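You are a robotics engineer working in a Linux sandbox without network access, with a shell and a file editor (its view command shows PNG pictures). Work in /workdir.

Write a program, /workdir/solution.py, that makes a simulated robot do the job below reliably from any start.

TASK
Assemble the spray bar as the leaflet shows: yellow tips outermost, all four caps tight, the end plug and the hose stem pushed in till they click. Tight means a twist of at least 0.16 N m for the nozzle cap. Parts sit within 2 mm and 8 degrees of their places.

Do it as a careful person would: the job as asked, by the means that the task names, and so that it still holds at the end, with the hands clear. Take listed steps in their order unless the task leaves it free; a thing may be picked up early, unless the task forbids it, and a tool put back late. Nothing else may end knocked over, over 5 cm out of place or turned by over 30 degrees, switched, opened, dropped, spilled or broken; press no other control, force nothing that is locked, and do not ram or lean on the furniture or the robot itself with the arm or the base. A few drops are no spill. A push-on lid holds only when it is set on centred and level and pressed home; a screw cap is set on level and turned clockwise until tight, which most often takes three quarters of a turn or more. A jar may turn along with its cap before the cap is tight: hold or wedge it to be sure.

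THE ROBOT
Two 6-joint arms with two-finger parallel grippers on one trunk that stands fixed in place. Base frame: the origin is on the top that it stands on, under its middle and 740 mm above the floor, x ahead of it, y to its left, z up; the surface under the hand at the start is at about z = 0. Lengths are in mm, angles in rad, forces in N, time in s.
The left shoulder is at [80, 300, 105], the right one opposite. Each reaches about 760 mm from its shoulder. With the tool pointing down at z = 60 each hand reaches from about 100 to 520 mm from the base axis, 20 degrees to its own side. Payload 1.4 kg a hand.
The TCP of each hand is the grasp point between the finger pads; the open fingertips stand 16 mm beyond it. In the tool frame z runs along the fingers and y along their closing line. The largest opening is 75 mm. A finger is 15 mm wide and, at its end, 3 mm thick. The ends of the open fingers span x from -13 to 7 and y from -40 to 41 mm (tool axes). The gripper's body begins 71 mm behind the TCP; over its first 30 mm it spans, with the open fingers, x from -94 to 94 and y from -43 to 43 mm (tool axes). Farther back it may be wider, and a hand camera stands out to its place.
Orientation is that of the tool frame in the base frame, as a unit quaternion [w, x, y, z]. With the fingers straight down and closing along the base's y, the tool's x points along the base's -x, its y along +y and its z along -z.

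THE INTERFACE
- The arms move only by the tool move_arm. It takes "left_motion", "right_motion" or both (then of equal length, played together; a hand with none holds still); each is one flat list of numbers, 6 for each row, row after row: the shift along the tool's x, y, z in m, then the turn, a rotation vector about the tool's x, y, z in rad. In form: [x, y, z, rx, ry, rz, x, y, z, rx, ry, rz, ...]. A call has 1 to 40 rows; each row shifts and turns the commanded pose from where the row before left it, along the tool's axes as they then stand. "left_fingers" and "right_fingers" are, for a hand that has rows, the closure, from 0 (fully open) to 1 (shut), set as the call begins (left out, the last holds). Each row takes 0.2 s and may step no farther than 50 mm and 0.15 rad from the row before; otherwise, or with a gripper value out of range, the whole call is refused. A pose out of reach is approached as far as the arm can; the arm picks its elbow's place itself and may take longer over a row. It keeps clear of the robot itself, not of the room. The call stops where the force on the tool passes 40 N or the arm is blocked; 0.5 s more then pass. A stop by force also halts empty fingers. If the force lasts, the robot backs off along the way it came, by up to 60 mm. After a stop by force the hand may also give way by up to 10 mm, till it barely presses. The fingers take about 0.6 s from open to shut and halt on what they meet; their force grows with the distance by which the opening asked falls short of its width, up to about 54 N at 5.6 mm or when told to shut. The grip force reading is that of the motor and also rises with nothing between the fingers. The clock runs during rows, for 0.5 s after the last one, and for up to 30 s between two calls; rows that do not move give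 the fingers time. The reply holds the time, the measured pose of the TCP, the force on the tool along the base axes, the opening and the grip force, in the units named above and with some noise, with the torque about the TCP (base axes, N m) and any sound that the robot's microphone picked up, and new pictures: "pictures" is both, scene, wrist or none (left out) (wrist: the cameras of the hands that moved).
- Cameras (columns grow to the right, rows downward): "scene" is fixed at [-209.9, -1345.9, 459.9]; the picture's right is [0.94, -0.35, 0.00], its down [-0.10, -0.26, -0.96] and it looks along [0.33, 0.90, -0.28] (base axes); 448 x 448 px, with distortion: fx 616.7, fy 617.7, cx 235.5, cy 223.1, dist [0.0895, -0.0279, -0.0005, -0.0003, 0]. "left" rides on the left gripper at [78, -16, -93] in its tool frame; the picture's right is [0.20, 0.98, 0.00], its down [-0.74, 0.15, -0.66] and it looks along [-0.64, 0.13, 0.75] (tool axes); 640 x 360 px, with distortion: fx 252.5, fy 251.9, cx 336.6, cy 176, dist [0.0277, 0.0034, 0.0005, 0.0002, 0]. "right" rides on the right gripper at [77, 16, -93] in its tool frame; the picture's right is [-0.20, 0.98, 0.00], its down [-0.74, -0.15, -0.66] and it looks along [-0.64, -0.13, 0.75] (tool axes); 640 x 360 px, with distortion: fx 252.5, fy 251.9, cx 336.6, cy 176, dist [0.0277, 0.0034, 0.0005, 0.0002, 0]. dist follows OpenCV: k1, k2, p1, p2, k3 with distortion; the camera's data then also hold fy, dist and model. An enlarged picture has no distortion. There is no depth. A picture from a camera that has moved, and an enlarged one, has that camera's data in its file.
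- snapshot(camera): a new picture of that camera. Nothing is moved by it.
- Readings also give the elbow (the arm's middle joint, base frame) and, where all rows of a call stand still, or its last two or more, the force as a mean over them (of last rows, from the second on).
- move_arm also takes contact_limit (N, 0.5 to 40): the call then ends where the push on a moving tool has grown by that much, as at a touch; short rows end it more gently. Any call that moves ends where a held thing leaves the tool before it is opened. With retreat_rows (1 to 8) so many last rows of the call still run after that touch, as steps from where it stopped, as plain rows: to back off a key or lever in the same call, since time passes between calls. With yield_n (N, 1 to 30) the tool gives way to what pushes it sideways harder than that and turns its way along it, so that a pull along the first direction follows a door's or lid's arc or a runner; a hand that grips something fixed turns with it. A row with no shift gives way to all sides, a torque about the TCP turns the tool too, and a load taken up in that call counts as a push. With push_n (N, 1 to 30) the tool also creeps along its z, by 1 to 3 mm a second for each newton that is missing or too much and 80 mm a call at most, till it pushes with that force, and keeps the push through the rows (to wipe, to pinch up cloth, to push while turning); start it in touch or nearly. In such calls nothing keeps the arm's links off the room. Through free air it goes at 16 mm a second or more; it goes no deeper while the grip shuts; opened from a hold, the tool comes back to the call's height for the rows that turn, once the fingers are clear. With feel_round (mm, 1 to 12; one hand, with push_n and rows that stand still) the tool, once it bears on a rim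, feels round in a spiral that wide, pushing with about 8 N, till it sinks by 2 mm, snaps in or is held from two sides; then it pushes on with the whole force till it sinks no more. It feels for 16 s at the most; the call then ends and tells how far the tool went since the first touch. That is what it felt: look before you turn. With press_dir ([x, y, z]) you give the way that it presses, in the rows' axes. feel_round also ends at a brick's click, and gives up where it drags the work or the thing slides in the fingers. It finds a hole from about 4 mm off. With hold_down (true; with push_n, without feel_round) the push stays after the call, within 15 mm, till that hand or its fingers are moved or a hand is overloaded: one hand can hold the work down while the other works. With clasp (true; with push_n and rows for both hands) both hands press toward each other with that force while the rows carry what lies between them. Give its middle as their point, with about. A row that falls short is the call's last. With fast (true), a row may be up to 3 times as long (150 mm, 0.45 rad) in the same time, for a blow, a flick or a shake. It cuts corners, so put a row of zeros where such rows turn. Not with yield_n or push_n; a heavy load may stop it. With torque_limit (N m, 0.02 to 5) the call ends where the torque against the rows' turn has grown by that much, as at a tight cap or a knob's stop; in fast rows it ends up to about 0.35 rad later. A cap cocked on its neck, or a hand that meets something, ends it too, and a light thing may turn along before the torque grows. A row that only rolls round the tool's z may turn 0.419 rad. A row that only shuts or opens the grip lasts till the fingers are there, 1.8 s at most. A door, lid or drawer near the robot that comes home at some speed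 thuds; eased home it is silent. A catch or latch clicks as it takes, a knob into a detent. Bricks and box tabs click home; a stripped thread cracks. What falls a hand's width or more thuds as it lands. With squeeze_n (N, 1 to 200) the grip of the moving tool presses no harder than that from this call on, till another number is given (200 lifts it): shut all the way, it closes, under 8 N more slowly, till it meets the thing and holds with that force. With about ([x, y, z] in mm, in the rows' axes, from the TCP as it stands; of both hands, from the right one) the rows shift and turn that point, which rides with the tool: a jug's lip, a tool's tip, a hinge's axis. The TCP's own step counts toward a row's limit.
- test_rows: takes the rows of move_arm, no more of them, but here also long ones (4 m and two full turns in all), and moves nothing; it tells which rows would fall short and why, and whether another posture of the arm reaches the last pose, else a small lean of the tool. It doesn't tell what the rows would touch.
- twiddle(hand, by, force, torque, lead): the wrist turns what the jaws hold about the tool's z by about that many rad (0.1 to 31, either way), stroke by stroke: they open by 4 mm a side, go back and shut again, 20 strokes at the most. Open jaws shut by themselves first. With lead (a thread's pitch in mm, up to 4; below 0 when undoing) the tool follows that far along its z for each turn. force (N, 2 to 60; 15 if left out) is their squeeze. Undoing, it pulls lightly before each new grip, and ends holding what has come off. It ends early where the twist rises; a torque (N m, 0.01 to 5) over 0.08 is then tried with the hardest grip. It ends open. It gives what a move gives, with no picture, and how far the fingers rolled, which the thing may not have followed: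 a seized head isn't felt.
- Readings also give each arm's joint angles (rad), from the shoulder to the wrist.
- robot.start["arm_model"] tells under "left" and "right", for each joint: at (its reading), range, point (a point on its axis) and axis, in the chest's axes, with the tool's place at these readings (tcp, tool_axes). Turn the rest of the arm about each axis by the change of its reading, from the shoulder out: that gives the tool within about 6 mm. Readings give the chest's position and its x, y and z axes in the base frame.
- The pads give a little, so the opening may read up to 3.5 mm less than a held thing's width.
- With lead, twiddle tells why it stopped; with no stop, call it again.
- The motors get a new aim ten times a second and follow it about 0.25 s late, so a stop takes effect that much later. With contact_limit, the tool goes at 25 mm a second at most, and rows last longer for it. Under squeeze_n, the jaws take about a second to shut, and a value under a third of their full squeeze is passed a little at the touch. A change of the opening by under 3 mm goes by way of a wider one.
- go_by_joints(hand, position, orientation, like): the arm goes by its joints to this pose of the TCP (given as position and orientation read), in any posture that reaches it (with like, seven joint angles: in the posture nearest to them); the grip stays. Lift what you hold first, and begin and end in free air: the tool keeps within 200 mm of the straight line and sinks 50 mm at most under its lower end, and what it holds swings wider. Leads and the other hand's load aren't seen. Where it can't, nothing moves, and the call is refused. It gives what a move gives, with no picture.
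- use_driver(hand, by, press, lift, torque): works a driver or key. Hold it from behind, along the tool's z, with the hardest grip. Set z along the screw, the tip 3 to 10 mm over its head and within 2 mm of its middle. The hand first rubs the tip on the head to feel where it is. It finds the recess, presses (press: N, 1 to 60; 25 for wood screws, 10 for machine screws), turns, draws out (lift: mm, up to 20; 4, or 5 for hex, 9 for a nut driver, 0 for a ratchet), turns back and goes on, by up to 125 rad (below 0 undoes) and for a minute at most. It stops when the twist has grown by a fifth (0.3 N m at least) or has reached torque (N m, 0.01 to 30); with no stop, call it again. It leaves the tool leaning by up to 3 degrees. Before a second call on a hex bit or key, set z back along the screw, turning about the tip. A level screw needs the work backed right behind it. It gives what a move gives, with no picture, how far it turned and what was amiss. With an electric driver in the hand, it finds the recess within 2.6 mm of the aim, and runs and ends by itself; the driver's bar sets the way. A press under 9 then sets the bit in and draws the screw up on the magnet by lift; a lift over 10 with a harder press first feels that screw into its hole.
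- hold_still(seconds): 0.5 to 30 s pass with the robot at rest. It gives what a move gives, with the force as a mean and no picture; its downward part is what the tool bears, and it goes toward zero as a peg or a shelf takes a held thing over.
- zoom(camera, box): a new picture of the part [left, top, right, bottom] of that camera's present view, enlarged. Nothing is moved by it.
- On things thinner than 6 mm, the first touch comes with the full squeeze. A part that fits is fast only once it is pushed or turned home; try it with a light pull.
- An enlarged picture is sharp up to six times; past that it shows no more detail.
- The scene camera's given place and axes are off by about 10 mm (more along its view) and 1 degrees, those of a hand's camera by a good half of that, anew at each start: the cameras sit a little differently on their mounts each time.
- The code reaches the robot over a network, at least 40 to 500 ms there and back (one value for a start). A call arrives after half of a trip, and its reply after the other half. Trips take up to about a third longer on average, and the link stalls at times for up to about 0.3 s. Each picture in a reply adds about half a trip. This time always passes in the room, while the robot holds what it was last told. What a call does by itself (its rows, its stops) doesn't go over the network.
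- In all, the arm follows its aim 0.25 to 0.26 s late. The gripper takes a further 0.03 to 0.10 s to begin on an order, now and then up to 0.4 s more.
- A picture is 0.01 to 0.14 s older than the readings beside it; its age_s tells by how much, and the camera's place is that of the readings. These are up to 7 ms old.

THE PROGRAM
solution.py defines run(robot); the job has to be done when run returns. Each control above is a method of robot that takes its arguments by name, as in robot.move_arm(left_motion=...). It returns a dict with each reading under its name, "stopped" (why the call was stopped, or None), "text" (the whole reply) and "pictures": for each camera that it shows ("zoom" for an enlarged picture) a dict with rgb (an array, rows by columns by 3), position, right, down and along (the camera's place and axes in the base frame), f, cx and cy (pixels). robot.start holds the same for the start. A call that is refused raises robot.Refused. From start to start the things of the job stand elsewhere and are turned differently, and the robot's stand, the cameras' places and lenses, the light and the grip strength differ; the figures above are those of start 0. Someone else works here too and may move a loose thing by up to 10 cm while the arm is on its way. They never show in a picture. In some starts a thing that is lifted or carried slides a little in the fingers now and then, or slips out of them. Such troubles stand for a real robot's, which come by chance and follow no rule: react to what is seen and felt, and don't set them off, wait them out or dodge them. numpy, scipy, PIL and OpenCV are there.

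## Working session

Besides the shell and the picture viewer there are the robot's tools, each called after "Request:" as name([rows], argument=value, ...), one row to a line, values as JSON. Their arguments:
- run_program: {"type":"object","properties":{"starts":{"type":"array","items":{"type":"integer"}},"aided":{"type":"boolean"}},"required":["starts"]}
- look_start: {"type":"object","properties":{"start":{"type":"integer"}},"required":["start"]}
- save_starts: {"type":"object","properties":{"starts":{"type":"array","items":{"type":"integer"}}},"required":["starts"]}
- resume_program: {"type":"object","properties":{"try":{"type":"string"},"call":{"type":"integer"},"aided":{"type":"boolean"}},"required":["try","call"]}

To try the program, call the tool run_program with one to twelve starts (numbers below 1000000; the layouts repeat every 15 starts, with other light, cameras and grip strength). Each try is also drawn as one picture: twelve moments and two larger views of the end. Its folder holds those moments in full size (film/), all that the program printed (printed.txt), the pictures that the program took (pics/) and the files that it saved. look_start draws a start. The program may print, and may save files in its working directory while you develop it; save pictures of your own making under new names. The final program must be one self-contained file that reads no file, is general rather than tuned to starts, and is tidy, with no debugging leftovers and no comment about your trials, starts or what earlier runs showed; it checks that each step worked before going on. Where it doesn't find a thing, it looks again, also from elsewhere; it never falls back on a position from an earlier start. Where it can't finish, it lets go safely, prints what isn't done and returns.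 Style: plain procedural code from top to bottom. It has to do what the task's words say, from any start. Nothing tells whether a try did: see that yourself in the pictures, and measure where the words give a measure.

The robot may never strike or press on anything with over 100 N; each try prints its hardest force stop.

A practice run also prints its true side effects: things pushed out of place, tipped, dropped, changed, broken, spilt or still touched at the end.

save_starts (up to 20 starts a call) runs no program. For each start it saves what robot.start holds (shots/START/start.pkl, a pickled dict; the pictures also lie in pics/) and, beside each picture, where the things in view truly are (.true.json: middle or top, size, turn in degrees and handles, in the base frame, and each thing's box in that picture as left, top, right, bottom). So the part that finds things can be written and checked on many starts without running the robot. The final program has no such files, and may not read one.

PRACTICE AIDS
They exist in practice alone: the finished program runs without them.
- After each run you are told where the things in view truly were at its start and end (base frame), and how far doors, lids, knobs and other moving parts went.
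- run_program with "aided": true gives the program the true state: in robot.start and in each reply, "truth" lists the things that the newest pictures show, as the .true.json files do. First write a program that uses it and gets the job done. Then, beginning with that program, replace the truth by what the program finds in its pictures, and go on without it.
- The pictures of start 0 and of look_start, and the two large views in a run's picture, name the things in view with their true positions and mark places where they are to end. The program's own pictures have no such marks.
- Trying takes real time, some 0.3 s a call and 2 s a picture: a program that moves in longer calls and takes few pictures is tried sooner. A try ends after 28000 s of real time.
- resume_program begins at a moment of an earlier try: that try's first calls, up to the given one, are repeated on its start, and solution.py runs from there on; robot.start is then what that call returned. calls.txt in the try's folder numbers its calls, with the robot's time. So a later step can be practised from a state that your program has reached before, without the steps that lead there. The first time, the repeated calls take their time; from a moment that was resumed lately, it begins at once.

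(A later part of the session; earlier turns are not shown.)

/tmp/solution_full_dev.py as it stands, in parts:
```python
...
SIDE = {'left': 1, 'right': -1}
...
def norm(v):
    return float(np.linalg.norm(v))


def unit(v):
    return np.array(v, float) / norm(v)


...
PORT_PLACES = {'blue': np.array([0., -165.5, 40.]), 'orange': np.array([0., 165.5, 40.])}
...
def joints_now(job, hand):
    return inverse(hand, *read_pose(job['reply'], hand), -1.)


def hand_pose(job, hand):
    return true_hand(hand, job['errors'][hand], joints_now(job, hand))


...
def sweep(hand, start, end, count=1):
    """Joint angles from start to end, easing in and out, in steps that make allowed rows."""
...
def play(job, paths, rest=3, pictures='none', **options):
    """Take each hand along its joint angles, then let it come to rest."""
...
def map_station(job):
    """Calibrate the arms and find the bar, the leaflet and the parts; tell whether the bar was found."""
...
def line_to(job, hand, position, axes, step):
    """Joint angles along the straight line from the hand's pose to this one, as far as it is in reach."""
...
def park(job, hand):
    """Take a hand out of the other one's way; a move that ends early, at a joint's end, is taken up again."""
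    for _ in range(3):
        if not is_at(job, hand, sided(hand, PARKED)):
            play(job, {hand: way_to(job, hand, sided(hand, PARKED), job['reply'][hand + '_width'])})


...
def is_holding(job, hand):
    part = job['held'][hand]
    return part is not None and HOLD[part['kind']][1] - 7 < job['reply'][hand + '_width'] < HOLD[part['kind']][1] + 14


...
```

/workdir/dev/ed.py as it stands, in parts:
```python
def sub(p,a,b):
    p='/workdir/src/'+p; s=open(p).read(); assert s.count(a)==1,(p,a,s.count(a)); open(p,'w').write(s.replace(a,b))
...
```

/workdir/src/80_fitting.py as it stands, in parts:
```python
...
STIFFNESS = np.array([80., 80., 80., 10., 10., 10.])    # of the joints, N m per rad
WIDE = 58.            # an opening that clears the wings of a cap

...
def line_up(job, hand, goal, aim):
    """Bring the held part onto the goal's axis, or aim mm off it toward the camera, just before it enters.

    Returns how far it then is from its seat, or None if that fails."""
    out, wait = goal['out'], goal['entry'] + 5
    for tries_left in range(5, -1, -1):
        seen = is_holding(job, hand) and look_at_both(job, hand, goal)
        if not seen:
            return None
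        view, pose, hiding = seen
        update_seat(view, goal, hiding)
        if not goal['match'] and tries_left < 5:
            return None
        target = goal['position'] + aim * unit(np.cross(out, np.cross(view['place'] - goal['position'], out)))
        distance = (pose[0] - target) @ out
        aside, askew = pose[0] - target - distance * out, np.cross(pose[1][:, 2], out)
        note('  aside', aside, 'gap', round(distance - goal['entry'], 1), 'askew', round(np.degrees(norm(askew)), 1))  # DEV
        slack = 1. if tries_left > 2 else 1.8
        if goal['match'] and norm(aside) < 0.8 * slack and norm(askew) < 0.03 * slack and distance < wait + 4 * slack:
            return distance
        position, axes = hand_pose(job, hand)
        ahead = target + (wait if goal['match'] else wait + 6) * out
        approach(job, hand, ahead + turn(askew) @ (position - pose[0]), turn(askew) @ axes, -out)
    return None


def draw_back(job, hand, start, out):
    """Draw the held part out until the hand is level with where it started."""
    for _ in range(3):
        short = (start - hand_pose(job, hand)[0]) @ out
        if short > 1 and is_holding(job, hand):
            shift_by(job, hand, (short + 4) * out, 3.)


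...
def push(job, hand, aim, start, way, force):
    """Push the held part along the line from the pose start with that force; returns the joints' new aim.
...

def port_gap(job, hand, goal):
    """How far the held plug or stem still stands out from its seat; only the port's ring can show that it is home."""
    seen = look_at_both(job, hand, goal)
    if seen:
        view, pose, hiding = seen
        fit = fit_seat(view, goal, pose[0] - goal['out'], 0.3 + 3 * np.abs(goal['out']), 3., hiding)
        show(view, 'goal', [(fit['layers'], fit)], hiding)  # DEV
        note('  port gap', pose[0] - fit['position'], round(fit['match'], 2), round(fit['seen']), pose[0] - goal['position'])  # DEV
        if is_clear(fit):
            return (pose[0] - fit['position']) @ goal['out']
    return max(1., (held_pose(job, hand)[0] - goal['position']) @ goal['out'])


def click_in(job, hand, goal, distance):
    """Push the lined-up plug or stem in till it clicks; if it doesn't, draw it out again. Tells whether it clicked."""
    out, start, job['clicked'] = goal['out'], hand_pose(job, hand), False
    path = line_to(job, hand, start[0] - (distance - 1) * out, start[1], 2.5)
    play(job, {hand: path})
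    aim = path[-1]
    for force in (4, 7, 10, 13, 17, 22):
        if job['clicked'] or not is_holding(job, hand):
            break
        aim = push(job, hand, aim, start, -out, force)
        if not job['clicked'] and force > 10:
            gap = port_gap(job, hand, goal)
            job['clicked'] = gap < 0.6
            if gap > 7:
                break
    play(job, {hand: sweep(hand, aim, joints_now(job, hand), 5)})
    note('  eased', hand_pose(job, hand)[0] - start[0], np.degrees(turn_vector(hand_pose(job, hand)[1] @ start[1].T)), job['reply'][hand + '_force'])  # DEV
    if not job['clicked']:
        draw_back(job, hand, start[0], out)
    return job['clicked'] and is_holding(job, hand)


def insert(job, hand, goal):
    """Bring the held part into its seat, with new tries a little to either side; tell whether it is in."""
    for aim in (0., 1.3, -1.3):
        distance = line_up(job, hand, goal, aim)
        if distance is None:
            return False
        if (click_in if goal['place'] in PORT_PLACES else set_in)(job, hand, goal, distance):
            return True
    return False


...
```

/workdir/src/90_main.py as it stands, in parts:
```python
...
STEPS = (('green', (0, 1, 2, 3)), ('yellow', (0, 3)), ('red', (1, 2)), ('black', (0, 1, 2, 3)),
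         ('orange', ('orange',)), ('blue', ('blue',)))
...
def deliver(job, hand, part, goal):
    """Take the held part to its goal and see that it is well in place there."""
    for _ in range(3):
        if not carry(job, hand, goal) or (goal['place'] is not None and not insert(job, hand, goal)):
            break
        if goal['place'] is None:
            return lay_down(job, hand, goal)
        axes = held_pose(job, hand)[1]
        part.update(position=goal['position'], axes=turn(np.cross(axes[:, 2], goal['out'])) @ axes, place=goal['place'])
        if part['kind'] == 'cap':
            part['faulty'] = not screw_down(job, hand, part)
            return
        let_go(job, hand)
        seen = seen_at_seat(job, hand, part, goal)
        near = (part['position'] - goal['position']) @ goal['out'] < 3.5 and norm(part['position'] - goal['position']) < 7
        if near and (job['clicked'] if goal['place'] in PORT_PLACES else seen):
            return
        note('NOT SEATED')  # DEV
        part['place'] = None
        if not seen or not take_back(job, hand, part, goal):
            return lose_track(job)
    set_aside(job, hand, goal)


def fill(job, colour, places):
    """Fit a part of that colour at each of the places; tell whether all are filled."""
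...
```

View /tmp/m.png

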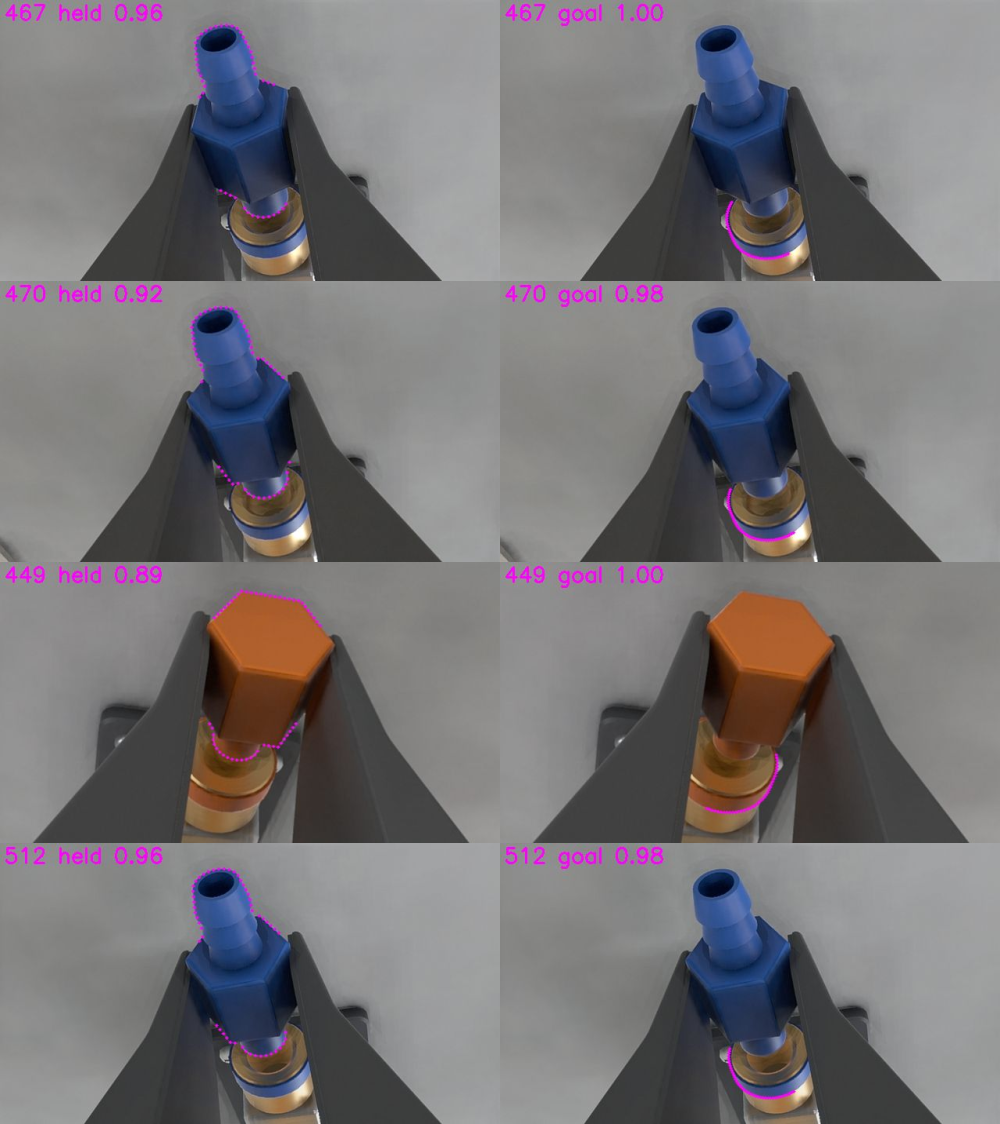

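```bash
cd /workdir; for d in runs/02[1357]_*; do echo -n "$(basename $d):$(grep -c snap $d/notes.txt)/$(grep -c pop $d/notes.txt) "; done; echo; grep -h -A3 "port gap" runs/02[135]_*/notes.txt | grep -v -E "held|^--" | cut -c1-120 | head -70; grep -h -o "heard: [a-z, ]*" runs/02*/notes.txt | sort | uniq -c
```

```text
021_start15:2/0 021_start21:0/0 021_start22:2/0 021_start23:2/0 021_start26:2/0 021_start27:3/1 021_start28:2/0 021_start29:3/1 023_start21:2/0 023_start30:2/0 023_start31:2/0 023_start32:2/0 023_start33:2/0 023_start34:2/0 023_start35:2/0 023_start36:2/0 023_start37:2/0 023_start38:0/0 023_start39:2/0 023_start51:4/2 025_start40:2/0 025_start41:2/0 025_start42:2/0 025_start43:2/0 025_start44:2/0 025_start46:2/0 025_start47:2/0 025_start48:2/0 025_start49:0/0 025_start50:3/1 025_start52:2/0 025_start54:0/0 027_start41:3/1 027_start42:3/1 027_start43:2/0 027_start48:3/1 027_start49:3/1 027_start50:2/0 027_start53:2/0 027_start54:2/0 
504   port gap [0. 1. 0.] 0.0
505   press 1 [330.  117.5  55.3] [2.5, 7.1, 2.2]
509   goal [331.   93.   40.7] 1.0 37
561   port gap [-0.3 -1.8 -0.1] 1.0
562   press 1 [345.9 -37.8  55.9] [-1.8, -11.1, -1.7]
563    >> ['heard: snap']
566   seated True [ 0.6  3.6 -1.3] [('e stem', [340, -39, 40], 90)]
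443   port gap [-0.  1.  0.] 0.0
444   press 1 [337.8  20.4  55.5] [-2.8, 12.9, 1.6]
448   goal [342.4  -6.   40.5] 1.0 27
485   port gap [-1.  -3.7  0. ] 1.0
486   press 19 [ 343.1 -336.6   56.6] [-3.6, -18.6, -1.5]
487   port gap [ 0. -1.  0.] 0.0
488   press 1 [ 343.4 -337.7   55.4] [0.2, -4.1, 1.2]
492   goal [ 343.4 -314.2   40.6] 1.0 36
450   port gap [-0.  1.  0.] 0.0
451   press 1 [337.4  22.   55.7] [-2.0, 12.1, 1.5]
455   goal [342.7  -5.2  40. ] 1.0 28
516   port gap [-0.2 -2.9 -0.1] 0.58
517   press 1 [ 327.5 -244.3   59.3] [2.3, -5.9, 0.2]
521   goal [ 330.  -216.2   43.8] 1.0 26
528   port gap [-0.1 -1.8 -0. ] 0.64
529   press 1 [ 326.3 -244.4   60.1] [2.0, -6.4, 1.8]
533   goal [ 329.7 -216.4   43.6] 1.0 25
627   port gap [-0.4 -4.3 -0.3] 0.95
628   press 19 [ 328.9 -134.5   54. ] [-1.3, -14.6, 3.6]
629   port gap [ 0. -1.  0.] 0.0
630   press 1 [ 329.8 -134.6   53.7] [0.3, -6.9, 6.0]
634   goal [ 337.6 -110.6   39.4] 1.0 29
482   port gap [-0.9 -2.  -0.2] 1.0
483   press 1 [345.5 -42.   53.7] [0.0, -9.3, -1.1]
487   goal [347.3 -23.3  43.7] 1.0 30 1
496   port gap [-0. -1.  0.] 0.0
497   press 1 [341.3 -50.6  61.7] [0.6, -10.9, 0.9]
501   goal [346.8 -20.6  43.6] 1.0 16 1
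512   port gap [-0. -1.  0.] 0.0
513   press 1 [344.9 -44.1  57.1] [-1.7, -12.4, -1.3]
516 MISS
501   port gap [-0.  1.  0.] 0.0
502   press 1 [337.8  18.8  55.7] [-2.4, 12.1, 1.4]
506   goal [342.2  -6.5  39.5] 1.0 26 1
539   port gap [ 0. -1.  0.] 0.0
540   press 1 [ 343.2 -337.3   51.9] [1.6, -4.3, -1.1]
543   goal [ 342.3 -313.8   41.2] 1.0 33 1
554   port gap [ 0. -1.  0.] 0.0
555   press 1 [ 342.4 -343.9   59.3] [0.6, -5.2, 1.2]
559   goal [ 342.6 -313.3   41.2] 1.0 31 1
482   port gap [0.  1.7 0. ] 0.69
483   press 1 [330.8 117.8  55.4] [2.2, 6.5, 1.5]
487   goal [332.3  91.7  41.7] 1.0 28 1
500   port gap [ 0.5  3.  -0. ] 1.0
501   press 19 [330.6 112.5  54.5] [0.3, 19.6, -0.3]
502   port gap [0.7 3.6 0. ] 1.0
503   press 25 [330.4 113.3  58.9] [0.9, 22.4, -1.0]
504   port gap [0. 1. 0.] 0.0
505   press 1 [330.4 113.9  58.1] [2.8, 9.2, 1.8]
509   goal [331.5  89.9  41.8] 1.0 20 1
522   port gap [-0.1  2.8 -0.1] 1.0
523   press 19 [330.2 110.6  53.7] [-1.9, 17.6, -2.7]
524   port gap [ 0.3  3.2 -0.1] 1.0
525   press 25 [330.4 108.5  54.9] [1.9, 24.6, -0.9]
526   port gap [ 0.1  3.6 -0.2] 1.0
527   press 1 [330.4 110.4  53.9] [2.9, 11.1, 5.2]
530 MISS
723   port gap [-0.9  0.8 -0.2] 1.0
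724   press 1 [338.9  15.8  54.3] [3.5, 6.0, 2.9]
725    >> ['heard: snap']
727    >> ['heard: pop']
737   port gap [-0.  1.  0.] 0.0
738   press 1 [337.7  19.4  59.2] [-7.2, 19.4, -4.0]
     30 heard: pop
    108 heard: snap
```

```bash
cd /workdir; cp -r src /tmp/src_027; cat > /tmp/e.py <<'E'
exec(open('dev/ed.py').read())
s=open('src/80_fitting.py').read()
a=s.index('def port_gap('); b=s.index('def insert(')
s=s[:a]+'''def click_in(job, hand, goal, distance):
    """Push the lined-up plug or stem in till it clicks; if it doesn't, draw it out again. Tells whether it clicked.

    Where it jams, the hand relaxes, lets the port straighten it and pushes anew."""
    out, start, job['clicked'] = goal['out'], hand_pose(job, hand), False
    path = line_to(job, hand, start[0] - (distance - 1) * out, start[1], 2.5)
    play(job, {hand: path})
    aim, line = path[-1], start
    for force in (4, 7, 10, 13, 0, 7, 12, 0, 10, 17):
        line = line if force else hand_pose(job, hand)
        aim = push(job, hand, aim, line, -out, force)
        if job['clicked']:
            aim = push(job, hand, aim, line, -out, LIGHT_PUSH)
        if job['clicked'] or not is_holding(job, hand):
            return job['clicked']
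        if force >= 10 and distance + (hand_pose(job, hand)[0] - start[0]) @ out > 3:
            break
    play(job, {hand: sweep(hand, aim, joints_now(job, hand), 5)})
    draw_back(job, hand, start[0], out)
    return False


'''+s[b:]
open('src/80_fitting.py','w').write(s)
sub('80_fitting.py',"WIDE = 58. ","LIGHT_PUSH = 2.5      # N; a latch gives at the least pull, so this push stays on till the fingers are open\nTOO_NEAR = {'blue': 2., 'orange': 0.6}    # from the front only part of a port's ring shows, and it looks nearer\nWIDE = 58. ")
sub('80_fitting.py',"""        target = goal['position'] + aim * unit(np.cross(out, np.cross(view['place'] - goal['position'], out)))
""","""        toward = unit(view['place'] - goal['position'])
        offset = aim - TOO_NEAR.get(goal['place'], 0.) * (toward @ out > 0.45)
        target = goal['position'] + offset * unit(toward - (toward @ out) * out)
""")
sub('80_fitting.py',"""'askew', round(np.degrees(norm(askew)), 1))  # DEV""","""'askew', round(np.degrees(norm(askew)), 1), 'facing', round(toward @ out, 2))  # DEV""")
sub('90_main.py',"""        if near and (job['clicked'] if goal['place'] in PORT_PLACES else seen):""","""        if job['clicked'] if goal['place'] in PORT_PLACES else seen and near:""")
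E
python /tmp/e.py; grep -n "look_at_both\|is_clear\|fit_seat" src/*.py; cat > dev/x_ends.py <<'E'

def main(job):
    map_station(job)
    for colour,places in STEPS[4:]: fill(job,colour,places)
    for hand in SIDE: park(job,hand)
    print(job['clicked'])
E
dev/build.sh dev/x_ends.py
```

```text
src/80_fitting.py:46:def look_at_both(job, hand, goal):
src/80_fitting.py:58:def fit_seat(view, goal, position, shift_sd, reach, hiding):
src/80_fitting.py:65:def is_clear(fit):
src/80_fitting.py:71:    fits = [fit_seat(view, goal, goal['position'], 2., 4., hiding)]
src/80_fitting.py:74:            fits.append(fit_seat(view, goal, goal['position'] + view['axes'][:, :2] @ offset, 2., 3., hiding))
src/80_fitting.py:78:    if is_clear(fit) and norm(fit['position'] - goal['mapped']) < 14:
src/80_fitting.py:88:        seen = is_holding(job, hand) and look_at_both(job, hand, goal)
2170 solution.py
```

Request:
run_program(starts=[41,42,43,48,49,37,22,21], aided=true)

```text
start 41: the program ran to its end; ended at 173 s after 75 calls; force stops 0; side effects: none; picture: runs/030_start41/film.png
truly, at the start (base frame, mm): tip filter middle [272.0, 323.0, 15.0], turned 14.0 degrees; spray tip middle [146.0, 304.0, 11.0], turned 169.0 degrees; tip filter middle [39.0, 583.0, 15.0], turned 95.0 degrees; tip filter middle [270.0, 361.0, 15.0], turned -118.0 degrees; spray tip middle [164.0, 0.0, 11.0], turned -44.0 degrees; tip filter middle [291.0, 150.0, 15.0], turned -106.0 degrees; spray tip middle [255.0, 258.0, 11.0], turned -157.0 degrees; nozzle cap middle [96.0, 631.0, 11.0], turned -12.0 degrees; nozzle cap middle [347.0, 529.0, 11.0], turned -127.0 degrees; nozzle cap middle [67.0, 110.0, 11.0], turned -45.0 degrees; nozzle cap middle [450.0, 34.0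, 11.0], turned -67.0 degrees; end plug middle [458.0, 631.0, 10.0], turned -116.0 degrees; hose stem middle [365.0, 76.0, 10.0], turned 146.0 degrees; clogged screen middle [410.0, -340.0, 25.0], turned -90.0 degrees; blue ring nut middle [320.0, -340.0, 9.0], turned -90.0 degrees; spray bar leaflet middle [580.0, 347.0, 133.0], turned -80.0 degrees
truly, at the end (base frame, mm): tip filter middle [272.0, 323.0, 15.0], turned 14.0 degrees; spray tip middle [146.0, 304.0, 11.0], turned 169.0 degrees; tip filter middle [39.0, 583.0, 15.0], turned 95.0 degrees; spray tip middle [237.0, 65.0, 11.0], turned 36.0 degrees; tip filter middle [270.0, 361.0, 15.0], turned -118.0 degrees; spray tip middle [164.0, 0.0, 11.0], turned -44.0 degrees; tip filter middle [291.0, 150.0, 15.0], turned -106.0 degrees; spray tip middle [255.0, 258.0, 11.0], turned -157.0 degrees; nozzle cap middle [96.0, 631.0, 11.0], turned -12.0 degrees; nozzle cap middle [347.0, 529.0, 11.0], turned -127.0 degrees; nozzle cap middle [67.0, 110.0, 11.0], turned -45.0 degrees; nozzle cap middle [450.0, 34.0, 11.0], turned -67.0 degrees; end plug middle [340.0, 510.0, 40.0], turned 0.0 degrees; hose stem middle [340.0, 161.0, 40.0], turned 179.0 degrees; clean screen middle [230.0, -630.0, 25.0], turned -90.0 degrees; clear strainer dome middle [230.0, -360.0, 29.0], turned -90.0 degrees
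True

start 42: the program ran to its end; ended at 345 s after 160 calls; force stops 0; side effects: none; picture: runs/030_start42/film.png
truly, at the start (base frame, mm): tip filter middle [282.0, 205.0, 15.0], turned -30.0 degrees; spray tip middle [229.0, -93.0, 15.0], turned -100.0 degrees; tip filter middle [274.0, 151.0, 15.0], turned -1.0 degrees; spray tip middle [138.0, -21.0, 11.0], turned 13.0 degrees; tip filter middle [165.0, 46.0, 15.0], turned -36.0 degrees; spray tip middle [402.0, 64.0, 11.0], turned -60.0 degrees; tip filter middle [454.0, -49.0, 15.0], turned 133.0 degrees; spray tip middle [161.0, 250.0, 11.0], turned -22.0 degrees; nozzle cap middle [435.0, 326.0, 11.0], turned -106.0 degrees; nozzle cap middle [440.0, 135.0, 11.0], turned 101.0 degrees; nozzle cap middle [94.0, -115.0, 11.0], turned 40.0 degrees; nozzle cap middle [312.0, -189.0, 11.0], turned -147.0 degrees; end plug middle [355.0, 340.0, 10.0], turned -130.0 degrees; hose stem middle [315.0, -64.0, 10.0], turned 168.0 degrees; clogged screen middle [410.0, -540.0, 25.0], turned -90.0 degrees; spray bar leaflet middle [603.0, 121.0, 133.0], turned -88.0 degrees
truly, at the end (base frame, mm): tip filter middle [282.0, 205.0, 15.0], turned -30.0 degrees; spray tip middle [229.0, -93.0, 15.0], turned -100.0 degrees; tip filter middle [274.0, 151.0, 15.0], turned -1.0 degrees; spray tip middle [138.0, -21.0, 11.0], turned 13.0 degrees; tip filter middle [165.0, 46.0, 15.0], turned -36.0 degrees; spray tip middle [402.0, 64.0, 11.0], turned -60.0 degrees; tip filter middle [454.0, -49.0, 15.0], turned 133.0 degrees; spray tip middle [161.0, 250.0, 11.0], turned -22.0 degrees; nozzle cap middle [435.0, 326.0, 11.0], turned -106.0 degrees; nozzle cap middle [440.0, 135.0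, 11.0], turned 101.0 degrees; nozzle cap middle [94.0, -115.0, 11.0], turned 40.0 degrees; nozzle cap middle [312.0, -189.0, 11.0], turned -147.0 degrees; end plug middle [340.0, 310.0, 40.0], turned 179.0 degrees; hose stem middle [340.0, -39.0, 40.0], turned 180.0 degrees; clear strainer dome middle [230.0, -560.0, 29.0], turned -90.0 degrees; blue ring nut middle [320.0, -540.0, 9.0], turned -90.0 degrees
True

start 43: the program ran to its end; ended at 179 s after 74 calls; force stops 0; side effects: none; picture: runs/030_start43/film.png
truly, at the start (base frame, mm): tip filter middle [249.0, 230.0, 15.0], turned 128.0 degrees; spray tip middle [250.0, 34.0, 11.0], turned 143.0 degrees; tip filter middle [318.0, -131.0, 21.0], turned -137.0 degrees; spray tip middle [283.0, -90.0, 11.0], turned 69.0 degrees; tip filter middle [280.0, -203.0, 15.0], turned -91.0 degrees; spray tip middle [165.0, -345.0, 11.0], turned -158.0 degrees; tip filter middle [313.0, 11.0, 15.0], turned 157.0 degrees; spray tip middle [441.0, -335.0, 11.0], turned 58.0 degrees; nozzle cap middle [320.0, 151.0, 11.0], turned 48.0 degrees; nozzle cap middle [369.0, 31.0, 11.0], turned -109.0 degrees; nozzle cap middle [278.0, -397.0, 11.0], turned -99.0 degrees; nozzle cap middle [127.0, -531.0, 11.0], turned 147.0 degrees; end plug middle [416.0, 160.0, 10.0], turned -79.0 degrees; hose stem middle [413.0, -416.0, 10.0], turned 135.0 degrees; spray bar leaflet middle [579.0, -75.0, 133.0], turned -94.0 degrees
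truly, at the end (base frame, mm): tip filter middle [249.0, 230.0, 15.0], turned 128.0 degrees; spray tip middle [250.0, 34.0, 11.0], turned 143.0 degrees; tip filter middle [318.0, -131.0, 21.0], turned -137.0 degrees; spray tip middle [283.0, -90.0, 11.0], turned 69.0 degrees; tip filter middle [280.0, -203.0, 15.0], turned -91.0 degrees; spray tip middle [165.0, -345.0, 11.0], turned -158.0 degrees; tip filter middle [313.0, 11.0, 15.0], turned 157.0 degrees; spray tip middle [441.0, -335.0, 11.0], turned 58.0 degrees; nozzle cap middle [320.0, 151.0, 11.0], turned 48.0 degrees; nozzle cap middle [369.0, 31.0, 11.0], turned -109.0 degrees; nozzle cap middle [278.0, -397.0, 11.0], turned -99.0 degrees; nozzle cap middle [127.0, -531.0, 11.0], turned 147.0 degrees; end plug middle [340.0, 10.0, 40.0], turned 180.0 degrees; hose stem middle [340.0, -339.0, 40.0], turned 1.0 degrees; clear strainer dome middle [230.0, -860.0, 29.0], turned -90.0 degrees; clogged screen middle [410.0, -840.0, 25.0], turned -90.0 degrees
True

start 48: the program ran to its end; ended at 220 s after 81 calls; force stops 0; side effects: none; picture: runs/030_start48/film.png
truly, at the start (base frame, mm): tip filter middle [307.0, 187.0, 15.0], turned -111.0 degrees; spray tip middle [155.0, 0.0, 11.0], turned 143.0 degrees; tip filter middle [366.0, 112.0, 15.0], turned -59.0 degrees; spray tip middle [277.0, -343.0, 11.0], turned 54.0 degrees; tip filter middle [434.0, -47.0, 15.0], turned -170.0 degrees; spray tip middle [417.0, -137.0, 11.0], turned -57.0 degrees; tip filter middle [7.0, 184.0, 15.0], turned 146.0 degrees; nozzle cap middle [399.0, 166.0, 11.0], turned 71.0 degrees; nozzle cap middle [149.0, 138.0, 11.0], turned 148.0 degrees; nozzle cap middle [423.0, -244.0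, 11.0], turned -74.0 degrees; nozzle cap middle [282.0, -52.0, 11.0], turned -47.0 degrees; end plug middle [305.0, 105.0, 10.0], turned -119.0 degrees; hose stem middle [323.0, -269.0, 10.0], turned 178.0 degrees; spray bar leaflet middle [589.0, -100.0, 133.0], turned -90.0 degrees
truly, at the end (base frame, mm): tip filter middle [307.0, 187.0, 15.0], turned -111.0 degrees; spray tip middle [155.0, 0.0, 11.0], turned 143.0 degrees; tip filter middle [366.0, 112.0, 15.0], turned -59.0 degrees; spray tip middle [277.0, -343.0, 11.0], turned 54.0 degrees; tip filter middle [434.0, -47.0, 15.0], turned -170.0 degrees; spray tip middle [417.0, -137.0, 11.0], turned -57.0 degrees; tip filter middle [7.0, 184.0, 15.0], turned 146.0 degrees; nozzle cap middle [399.0, 166.0, 11.0], turned 71.0 degrees; nozzle cap middle [149.0, 138.0, 11.0], turned 148.0 degrees; nozzle cap middle [423.0, -244.0, 11.0], turned -74.0 degrees; nozzle cap middle [282.0, -52.0, 11.0], turned -47.0 degrees; end plug middle [340.0, 110.0, 40.0], turned 0.0 degrees; hose stem middle [340.0, -239.0, 40.0], turned 0.0 degrees; clear strainer dome middle [230.0, -760.0, 29.0], turned -90.0 degrees; blue ring nut middle [320.0, -740.0, 9.0], turned -90.0 degrees; clogged screen middle [410.0, -740.0, 25.0], turned -90.0 degrees
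True

start 49: the program ran to its end; ended at 192 s after 76 calls; force stops 0; side effects: none; picture: runs/030_start49/film.png
truly, at the start (base frame, mm): tip filter middle [31.0, 142.0, 15.0], turned 98.0 degrees; spray tip middle [305.0, -327.0, 11.0], turned -24.0 degrees; tip filter middle [182.0, 211.0, 15.0], turned -135.0 degrees; spray tip middle [377.0, -441.0, 11.0], turned -117.0 degrees; tip filter middle [457.0, -209.0, 15.0], turned 18.0 degrees; spray tip middle [449.0, -25.0, 11.0], turned -124.0 degrees; tip filter middle [81.0, -152.0, 15.0], turned 41.0 degrees; spray tip middle [404.0, -28.0, 11.0], turned -78.0 degrees; nozzle cap middle [253.0, 241.0, 11.0], turned 157.0 degrees; nozzle cap middle [103.0, -65.0, 11.0], turned -102.0 degrees; nozzle cap middle [247.0, -432.0, 11.0], turned -81.0 degrees; nozzle cap middle [383.0, -297.0, 11.0], turned -55.0 degrees; end plug middle [382.0, 258.0, 10.0], turned -97.0 degrees; hose stem middle [434.0, -331.0, 10.0], turned 142.0 degrees; spray bar leaflet middle [595.0, -92.0, 133.0], turned -87.0 degrees
truly, at the end (base frame, mm): tip filter middle [31.0, 142.0, 15.0], turned 98.0 degrees; spray tip middle [305.0, -327.0, 11.0], turned -24.0 degrees; tip filter middle [182.0, 211.0, 15.0], turned -135.0 degrees; spray tip middle [377.0, -441.0, 11.0], turned -117.0 degrees; tip filter middle [457.0, -209.0, 15.0], turned 18.0 degrees; spray tip middle [449.0, -25.0, 11.0], turned -124.0 degrees; tip filter middle [81.0, -152.0, 15.0], turned 41.0 degrees; spray tip middle [404.0, -28.0, 11.0], turned -78.0 degrees; nozzle cap middle [253.0, 241.0, 11.0], turned 157.0 degrees; nozzle cap middle [103.0, -65.0, 11.0], turned -102.0 degrees; nozzle cap middle [247.0, -432.0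, 11.0], turned -81.0 degrees; nozzle cap middle [383.0, -297.0, 11.0], turned -55.0 degrees; end plug middle [340.0, 110.0, 40.0], turned 180.0 degrees; hose stem middle [340.0, -239.0, 40.0], turned 1.0 degrees; clear strainer dome middle [230.0, -760.0, 29.0], turned -90.0 degrees; blue ring nut middle [320.0, -740.0, 9.0], turned -90.0 degrees
True

start 37: the program ran to its end; ended at 383 s after 162 calls; force stops 0; side effects: none; picture: runs/030_start37/film.png
truly, at the start (base frame, mm): tip filter middle [463.0, -80.0, 15.0], turned -7.0 degrees; spray tip middle [430.0, -232.0, 11.0], turned 43.0 degrees; tip filter middle [274.0, -59.0, 15.0], turned -130.0 degrees; spray tip middle [248.0, 107.0, 11.0], turned 116.0 degrees; tip filter middle [127.0, -110.0, 15.0], turned -11.0 degrees; spray tip middle [293.0, -123.0, 11.0], turned -55.0 degrees; tip filter middle [122.0, 49.0, 15.0], turned -163.0 degrees; spray tip middle [61.0, -151.0, 11.0], turned 108.0 degrees; nozzle cap middle [462.0, 285.0, 11.0], turned -74.0 degrees; nozzle cap middle [163.0, -37.0, 11.0], turned 130.0 degrees; nozzle cap middle [510.0, -412.0, 11.0], turned 69.0 degrees; end plug middle [242.0, 258.0, 10.0], turned -88.0 degrees; hose stem middle [510.0, -279.0, 10.0], turned 162.0 degrees; spray bar leaflet middle [610.0, -17.0, 133.0], turned -92.0 degrees
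truly, at the end (base frame, mm): tip filter middle [463.0, -80.0, 15.0], turned -7.0 degrees; spray tip middle [430.0, -232.0, 11.0], turned 43.0 degrees; tip filter middle [274.0, -59.0, 15.0], turned -130.0 degrees; spray tip middle [248.0, 107.0, 11.0], turned 116.0 degrees; tip filter middle [127.0, -110.0, 15.0], turned -11.0 degrees; spray tip middle [293.0, -123.0, 11.0], turned -55.0 degrees; tip filter middle [122.0, 49.0, 15.0], turned -163.0 degrees; spray tip middle [61.0, -151.0, 11.0], turned 108.0 degrees; nozzle cap middle [462.0, 285.0, 11.0], turned -74.0 degrees; nozzle cap middle [163.0, -37.0, 11.0], turned 130.0 degrees; nozzle cap middle [281.0, -378.0, 11.0], turned -95.0 degrees; nozzle cap middle [510.0, -412.0, 11.0], turned 69.0 degrees; end plug middle [340.0, 110.0, 40.0], turned 180.0 degrees; hose stem middle [340.0, -239.0, 40.0], turned 180.0 degrees; clear strainer dome middle [230.0, -760.0, 29.0], turned -90.0 degrees; blue ring nut middle [320.0, -740.0, 9.0], turned -90.0 degrees
True

start 22: the program ran to its end; ended at 192 s after 89 calls; force stops 0; side effects: none; picture: runs/030_start22/film.png
truly, at the start (base frame, mm): tip filter middle [463.0, -80.0, 15.0], turned -7.0 degrees; spray tip middle [430.0, -232.0, 11.0], turned 43.0 degrees; tip filter middle [274.0, -59.0, 15.0], turned -130.0 degrees; spray tip middle [248.0, 107.0, 11.0], turned 116.0 degrees; tip filter middle [127.0, -110.0, 15.0], turned -11.0 degrees; spray tip middle [293.0, -123.0, 11.0], turned -55.0 degrees; tip filter middle [122.0, 49.0, 15.0], turned -163.0 degrees; spray tip middle [61.0, -151.0, 11.0], turned 108.0 degrees; nozzle cap middle [462.0, 285.0, 11.0], turned -74.0 degrees; nozzle cap middle [163.0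, -37.0, 11.0], turned 130.0 degrees; nozzle cap middle [510.0, -412.0, 11.0], turned 69.0 degrees; end plug middle [242.0, 258.0, 10.0], turned -88.0 degrees; hose stem middle [510.0, -279.0, 10.0], turned 162.0 degrees; spray bar leaflet middle [610.0, -17.0, 133.0], turned -92.0 degrees
truly, at the end (base frame, mm): tip filter middle [463.0, -80.0, 15.0], turned -7.0 degrees; spray tip middle [430.0, -232.0, 11.0], turned 43.0 degrees; tip filter middle [274.0, -59.0, 15.0], turned -130.0 degrees; spray tip middle [248.0, 107.0, 11.0], turned 116.0 degrees; tip filter middle [127.0, -110.0, 15.0], turned -11.0 degrees; spray tip middle [293.0, -123.0, 11.0], turned -55.0 degrees; tip filter middle [122.0, 49.0, 15.0], turned -163.0 degrees; spray tip middle [61.0, -151.0, 11.0], turned 108.0 degrees; nozzle cap middle [462.0, 285.0, 11.0], turned -74.0 degrees; nozzle cap middle [163.0, -37.0, 11.0], turned 130.0 degrees; nozzle cap middle [281.0, -378.0, 11.0], turned -95.0 degrees; nozzle cap middle [510.0, -412.0, 11.0], turned 69.0 degrees; end plug middle [340.0, 110.0, 40.0], turned 179.0 degrees; hose stem middle [340.0, -239.0, 40.0], turned 174.0 degrees; clear strainer dome middle [230.0, -760.0, 29.0], turned -90.0 degrees; blue ring nut middle [320.0, -740.0, 9.0], turned -90.0 degrees
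True

start 21: the program ran to its end; ended at 201 s after 80 calls; force stops 0; side effects: none; picture: runs/030_start21/film.png
truly, at the start (base frame, mm): tip filter middle [419.0, -106.0, 15.0], turned 148.0 degrees; spray tip middle [204.0, -364.0, 11.0], turned 69.0 degrees; tip filter middle [150.0, 107.0, 15.0], turned 124.0 degrees; spray tip middle [406.0, 121.0, 11.0], turned -1.0 degrees; tip filter middle [460.0, 37.0, 15.0], turned -18.0 degrees; spray tip middle [277.0, -23.0, 11.0], turned -126.0 degrees; tip filter middle [111.0, 33.0, 15.0], turned 120.0 degrees; spray tip middle [128.0, -116.0, 11.0], turned -129.0 degrees; nozzle cap middle [418.0, 232.0, 11.0], turned -88.0 degrees; nozzle cap middle [37.0, 161.0, 11.0], turned -170.0 degrees; nozzle cap middle [271.0, -237.0, 11.0], turned -6.0 degrees; nozzle cap middle [126.0, -47.0, 11.0], turned -26.0 degrees; end plug middle [480.0, 319.0, 10.0], turned -128.0 degrees; hose stem middle [449.0, -228.0, 10.0], turned 169.0 degrees; spray bar leaflet middle [595.0, 68.0, 133.0], turned -91.0 degrees; clogged screen middle [410.0, -640.0, 25.0], turned -90.0 degrees
truly, at the end (base frame, mm): tip filter middle [419.0, -106.0, 15.0], turned 148.0 degrees; tip filter middle [150.0, 107.0, 15.0], turned 124.0 degrees; spray tip middle [406.0, 121.0, 11.0], turned -1.0 degrees; tip filter middle [460.0, 37.0, 15.0], turned -18.0 degrees; spray tip middle [277.0, -23.0, 11.0], turned -126.0 degrees; tip filter middle [111.0, 33.0, 15.0], turned 120.0 degrees; spray tip middle [128.0, -116.0, 11.0], turned -129.0 degrees; nozzle cap middle [418.0, 232.0, 11.0], turned -88.0 degrees; nozzle cap middle [37.0, 161.0, 11.0], turned -170.0 degrees; nozzle cap middle [271.0, -237.0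, 11.0], turned -6.0 degrees; nozzle cap middle [126.0, -47.0, 11.0], turned -26.0 degrees; end plug middle [340.0, 210.0, 40.0], turned 180.0 degrees; hose stem middle [340.0, -139.0, 40.0], turned 42.0 degrees; clear strainer dome middle [230.0, -660.0, 29.0], turned -90.0 degrees; blue ring nut middle [320.0, -640.0, 9.0], turned -90.0 degrees; clogged screen middle [410.0, -640.0, 25.0], turned -90.0 degrees
True
```

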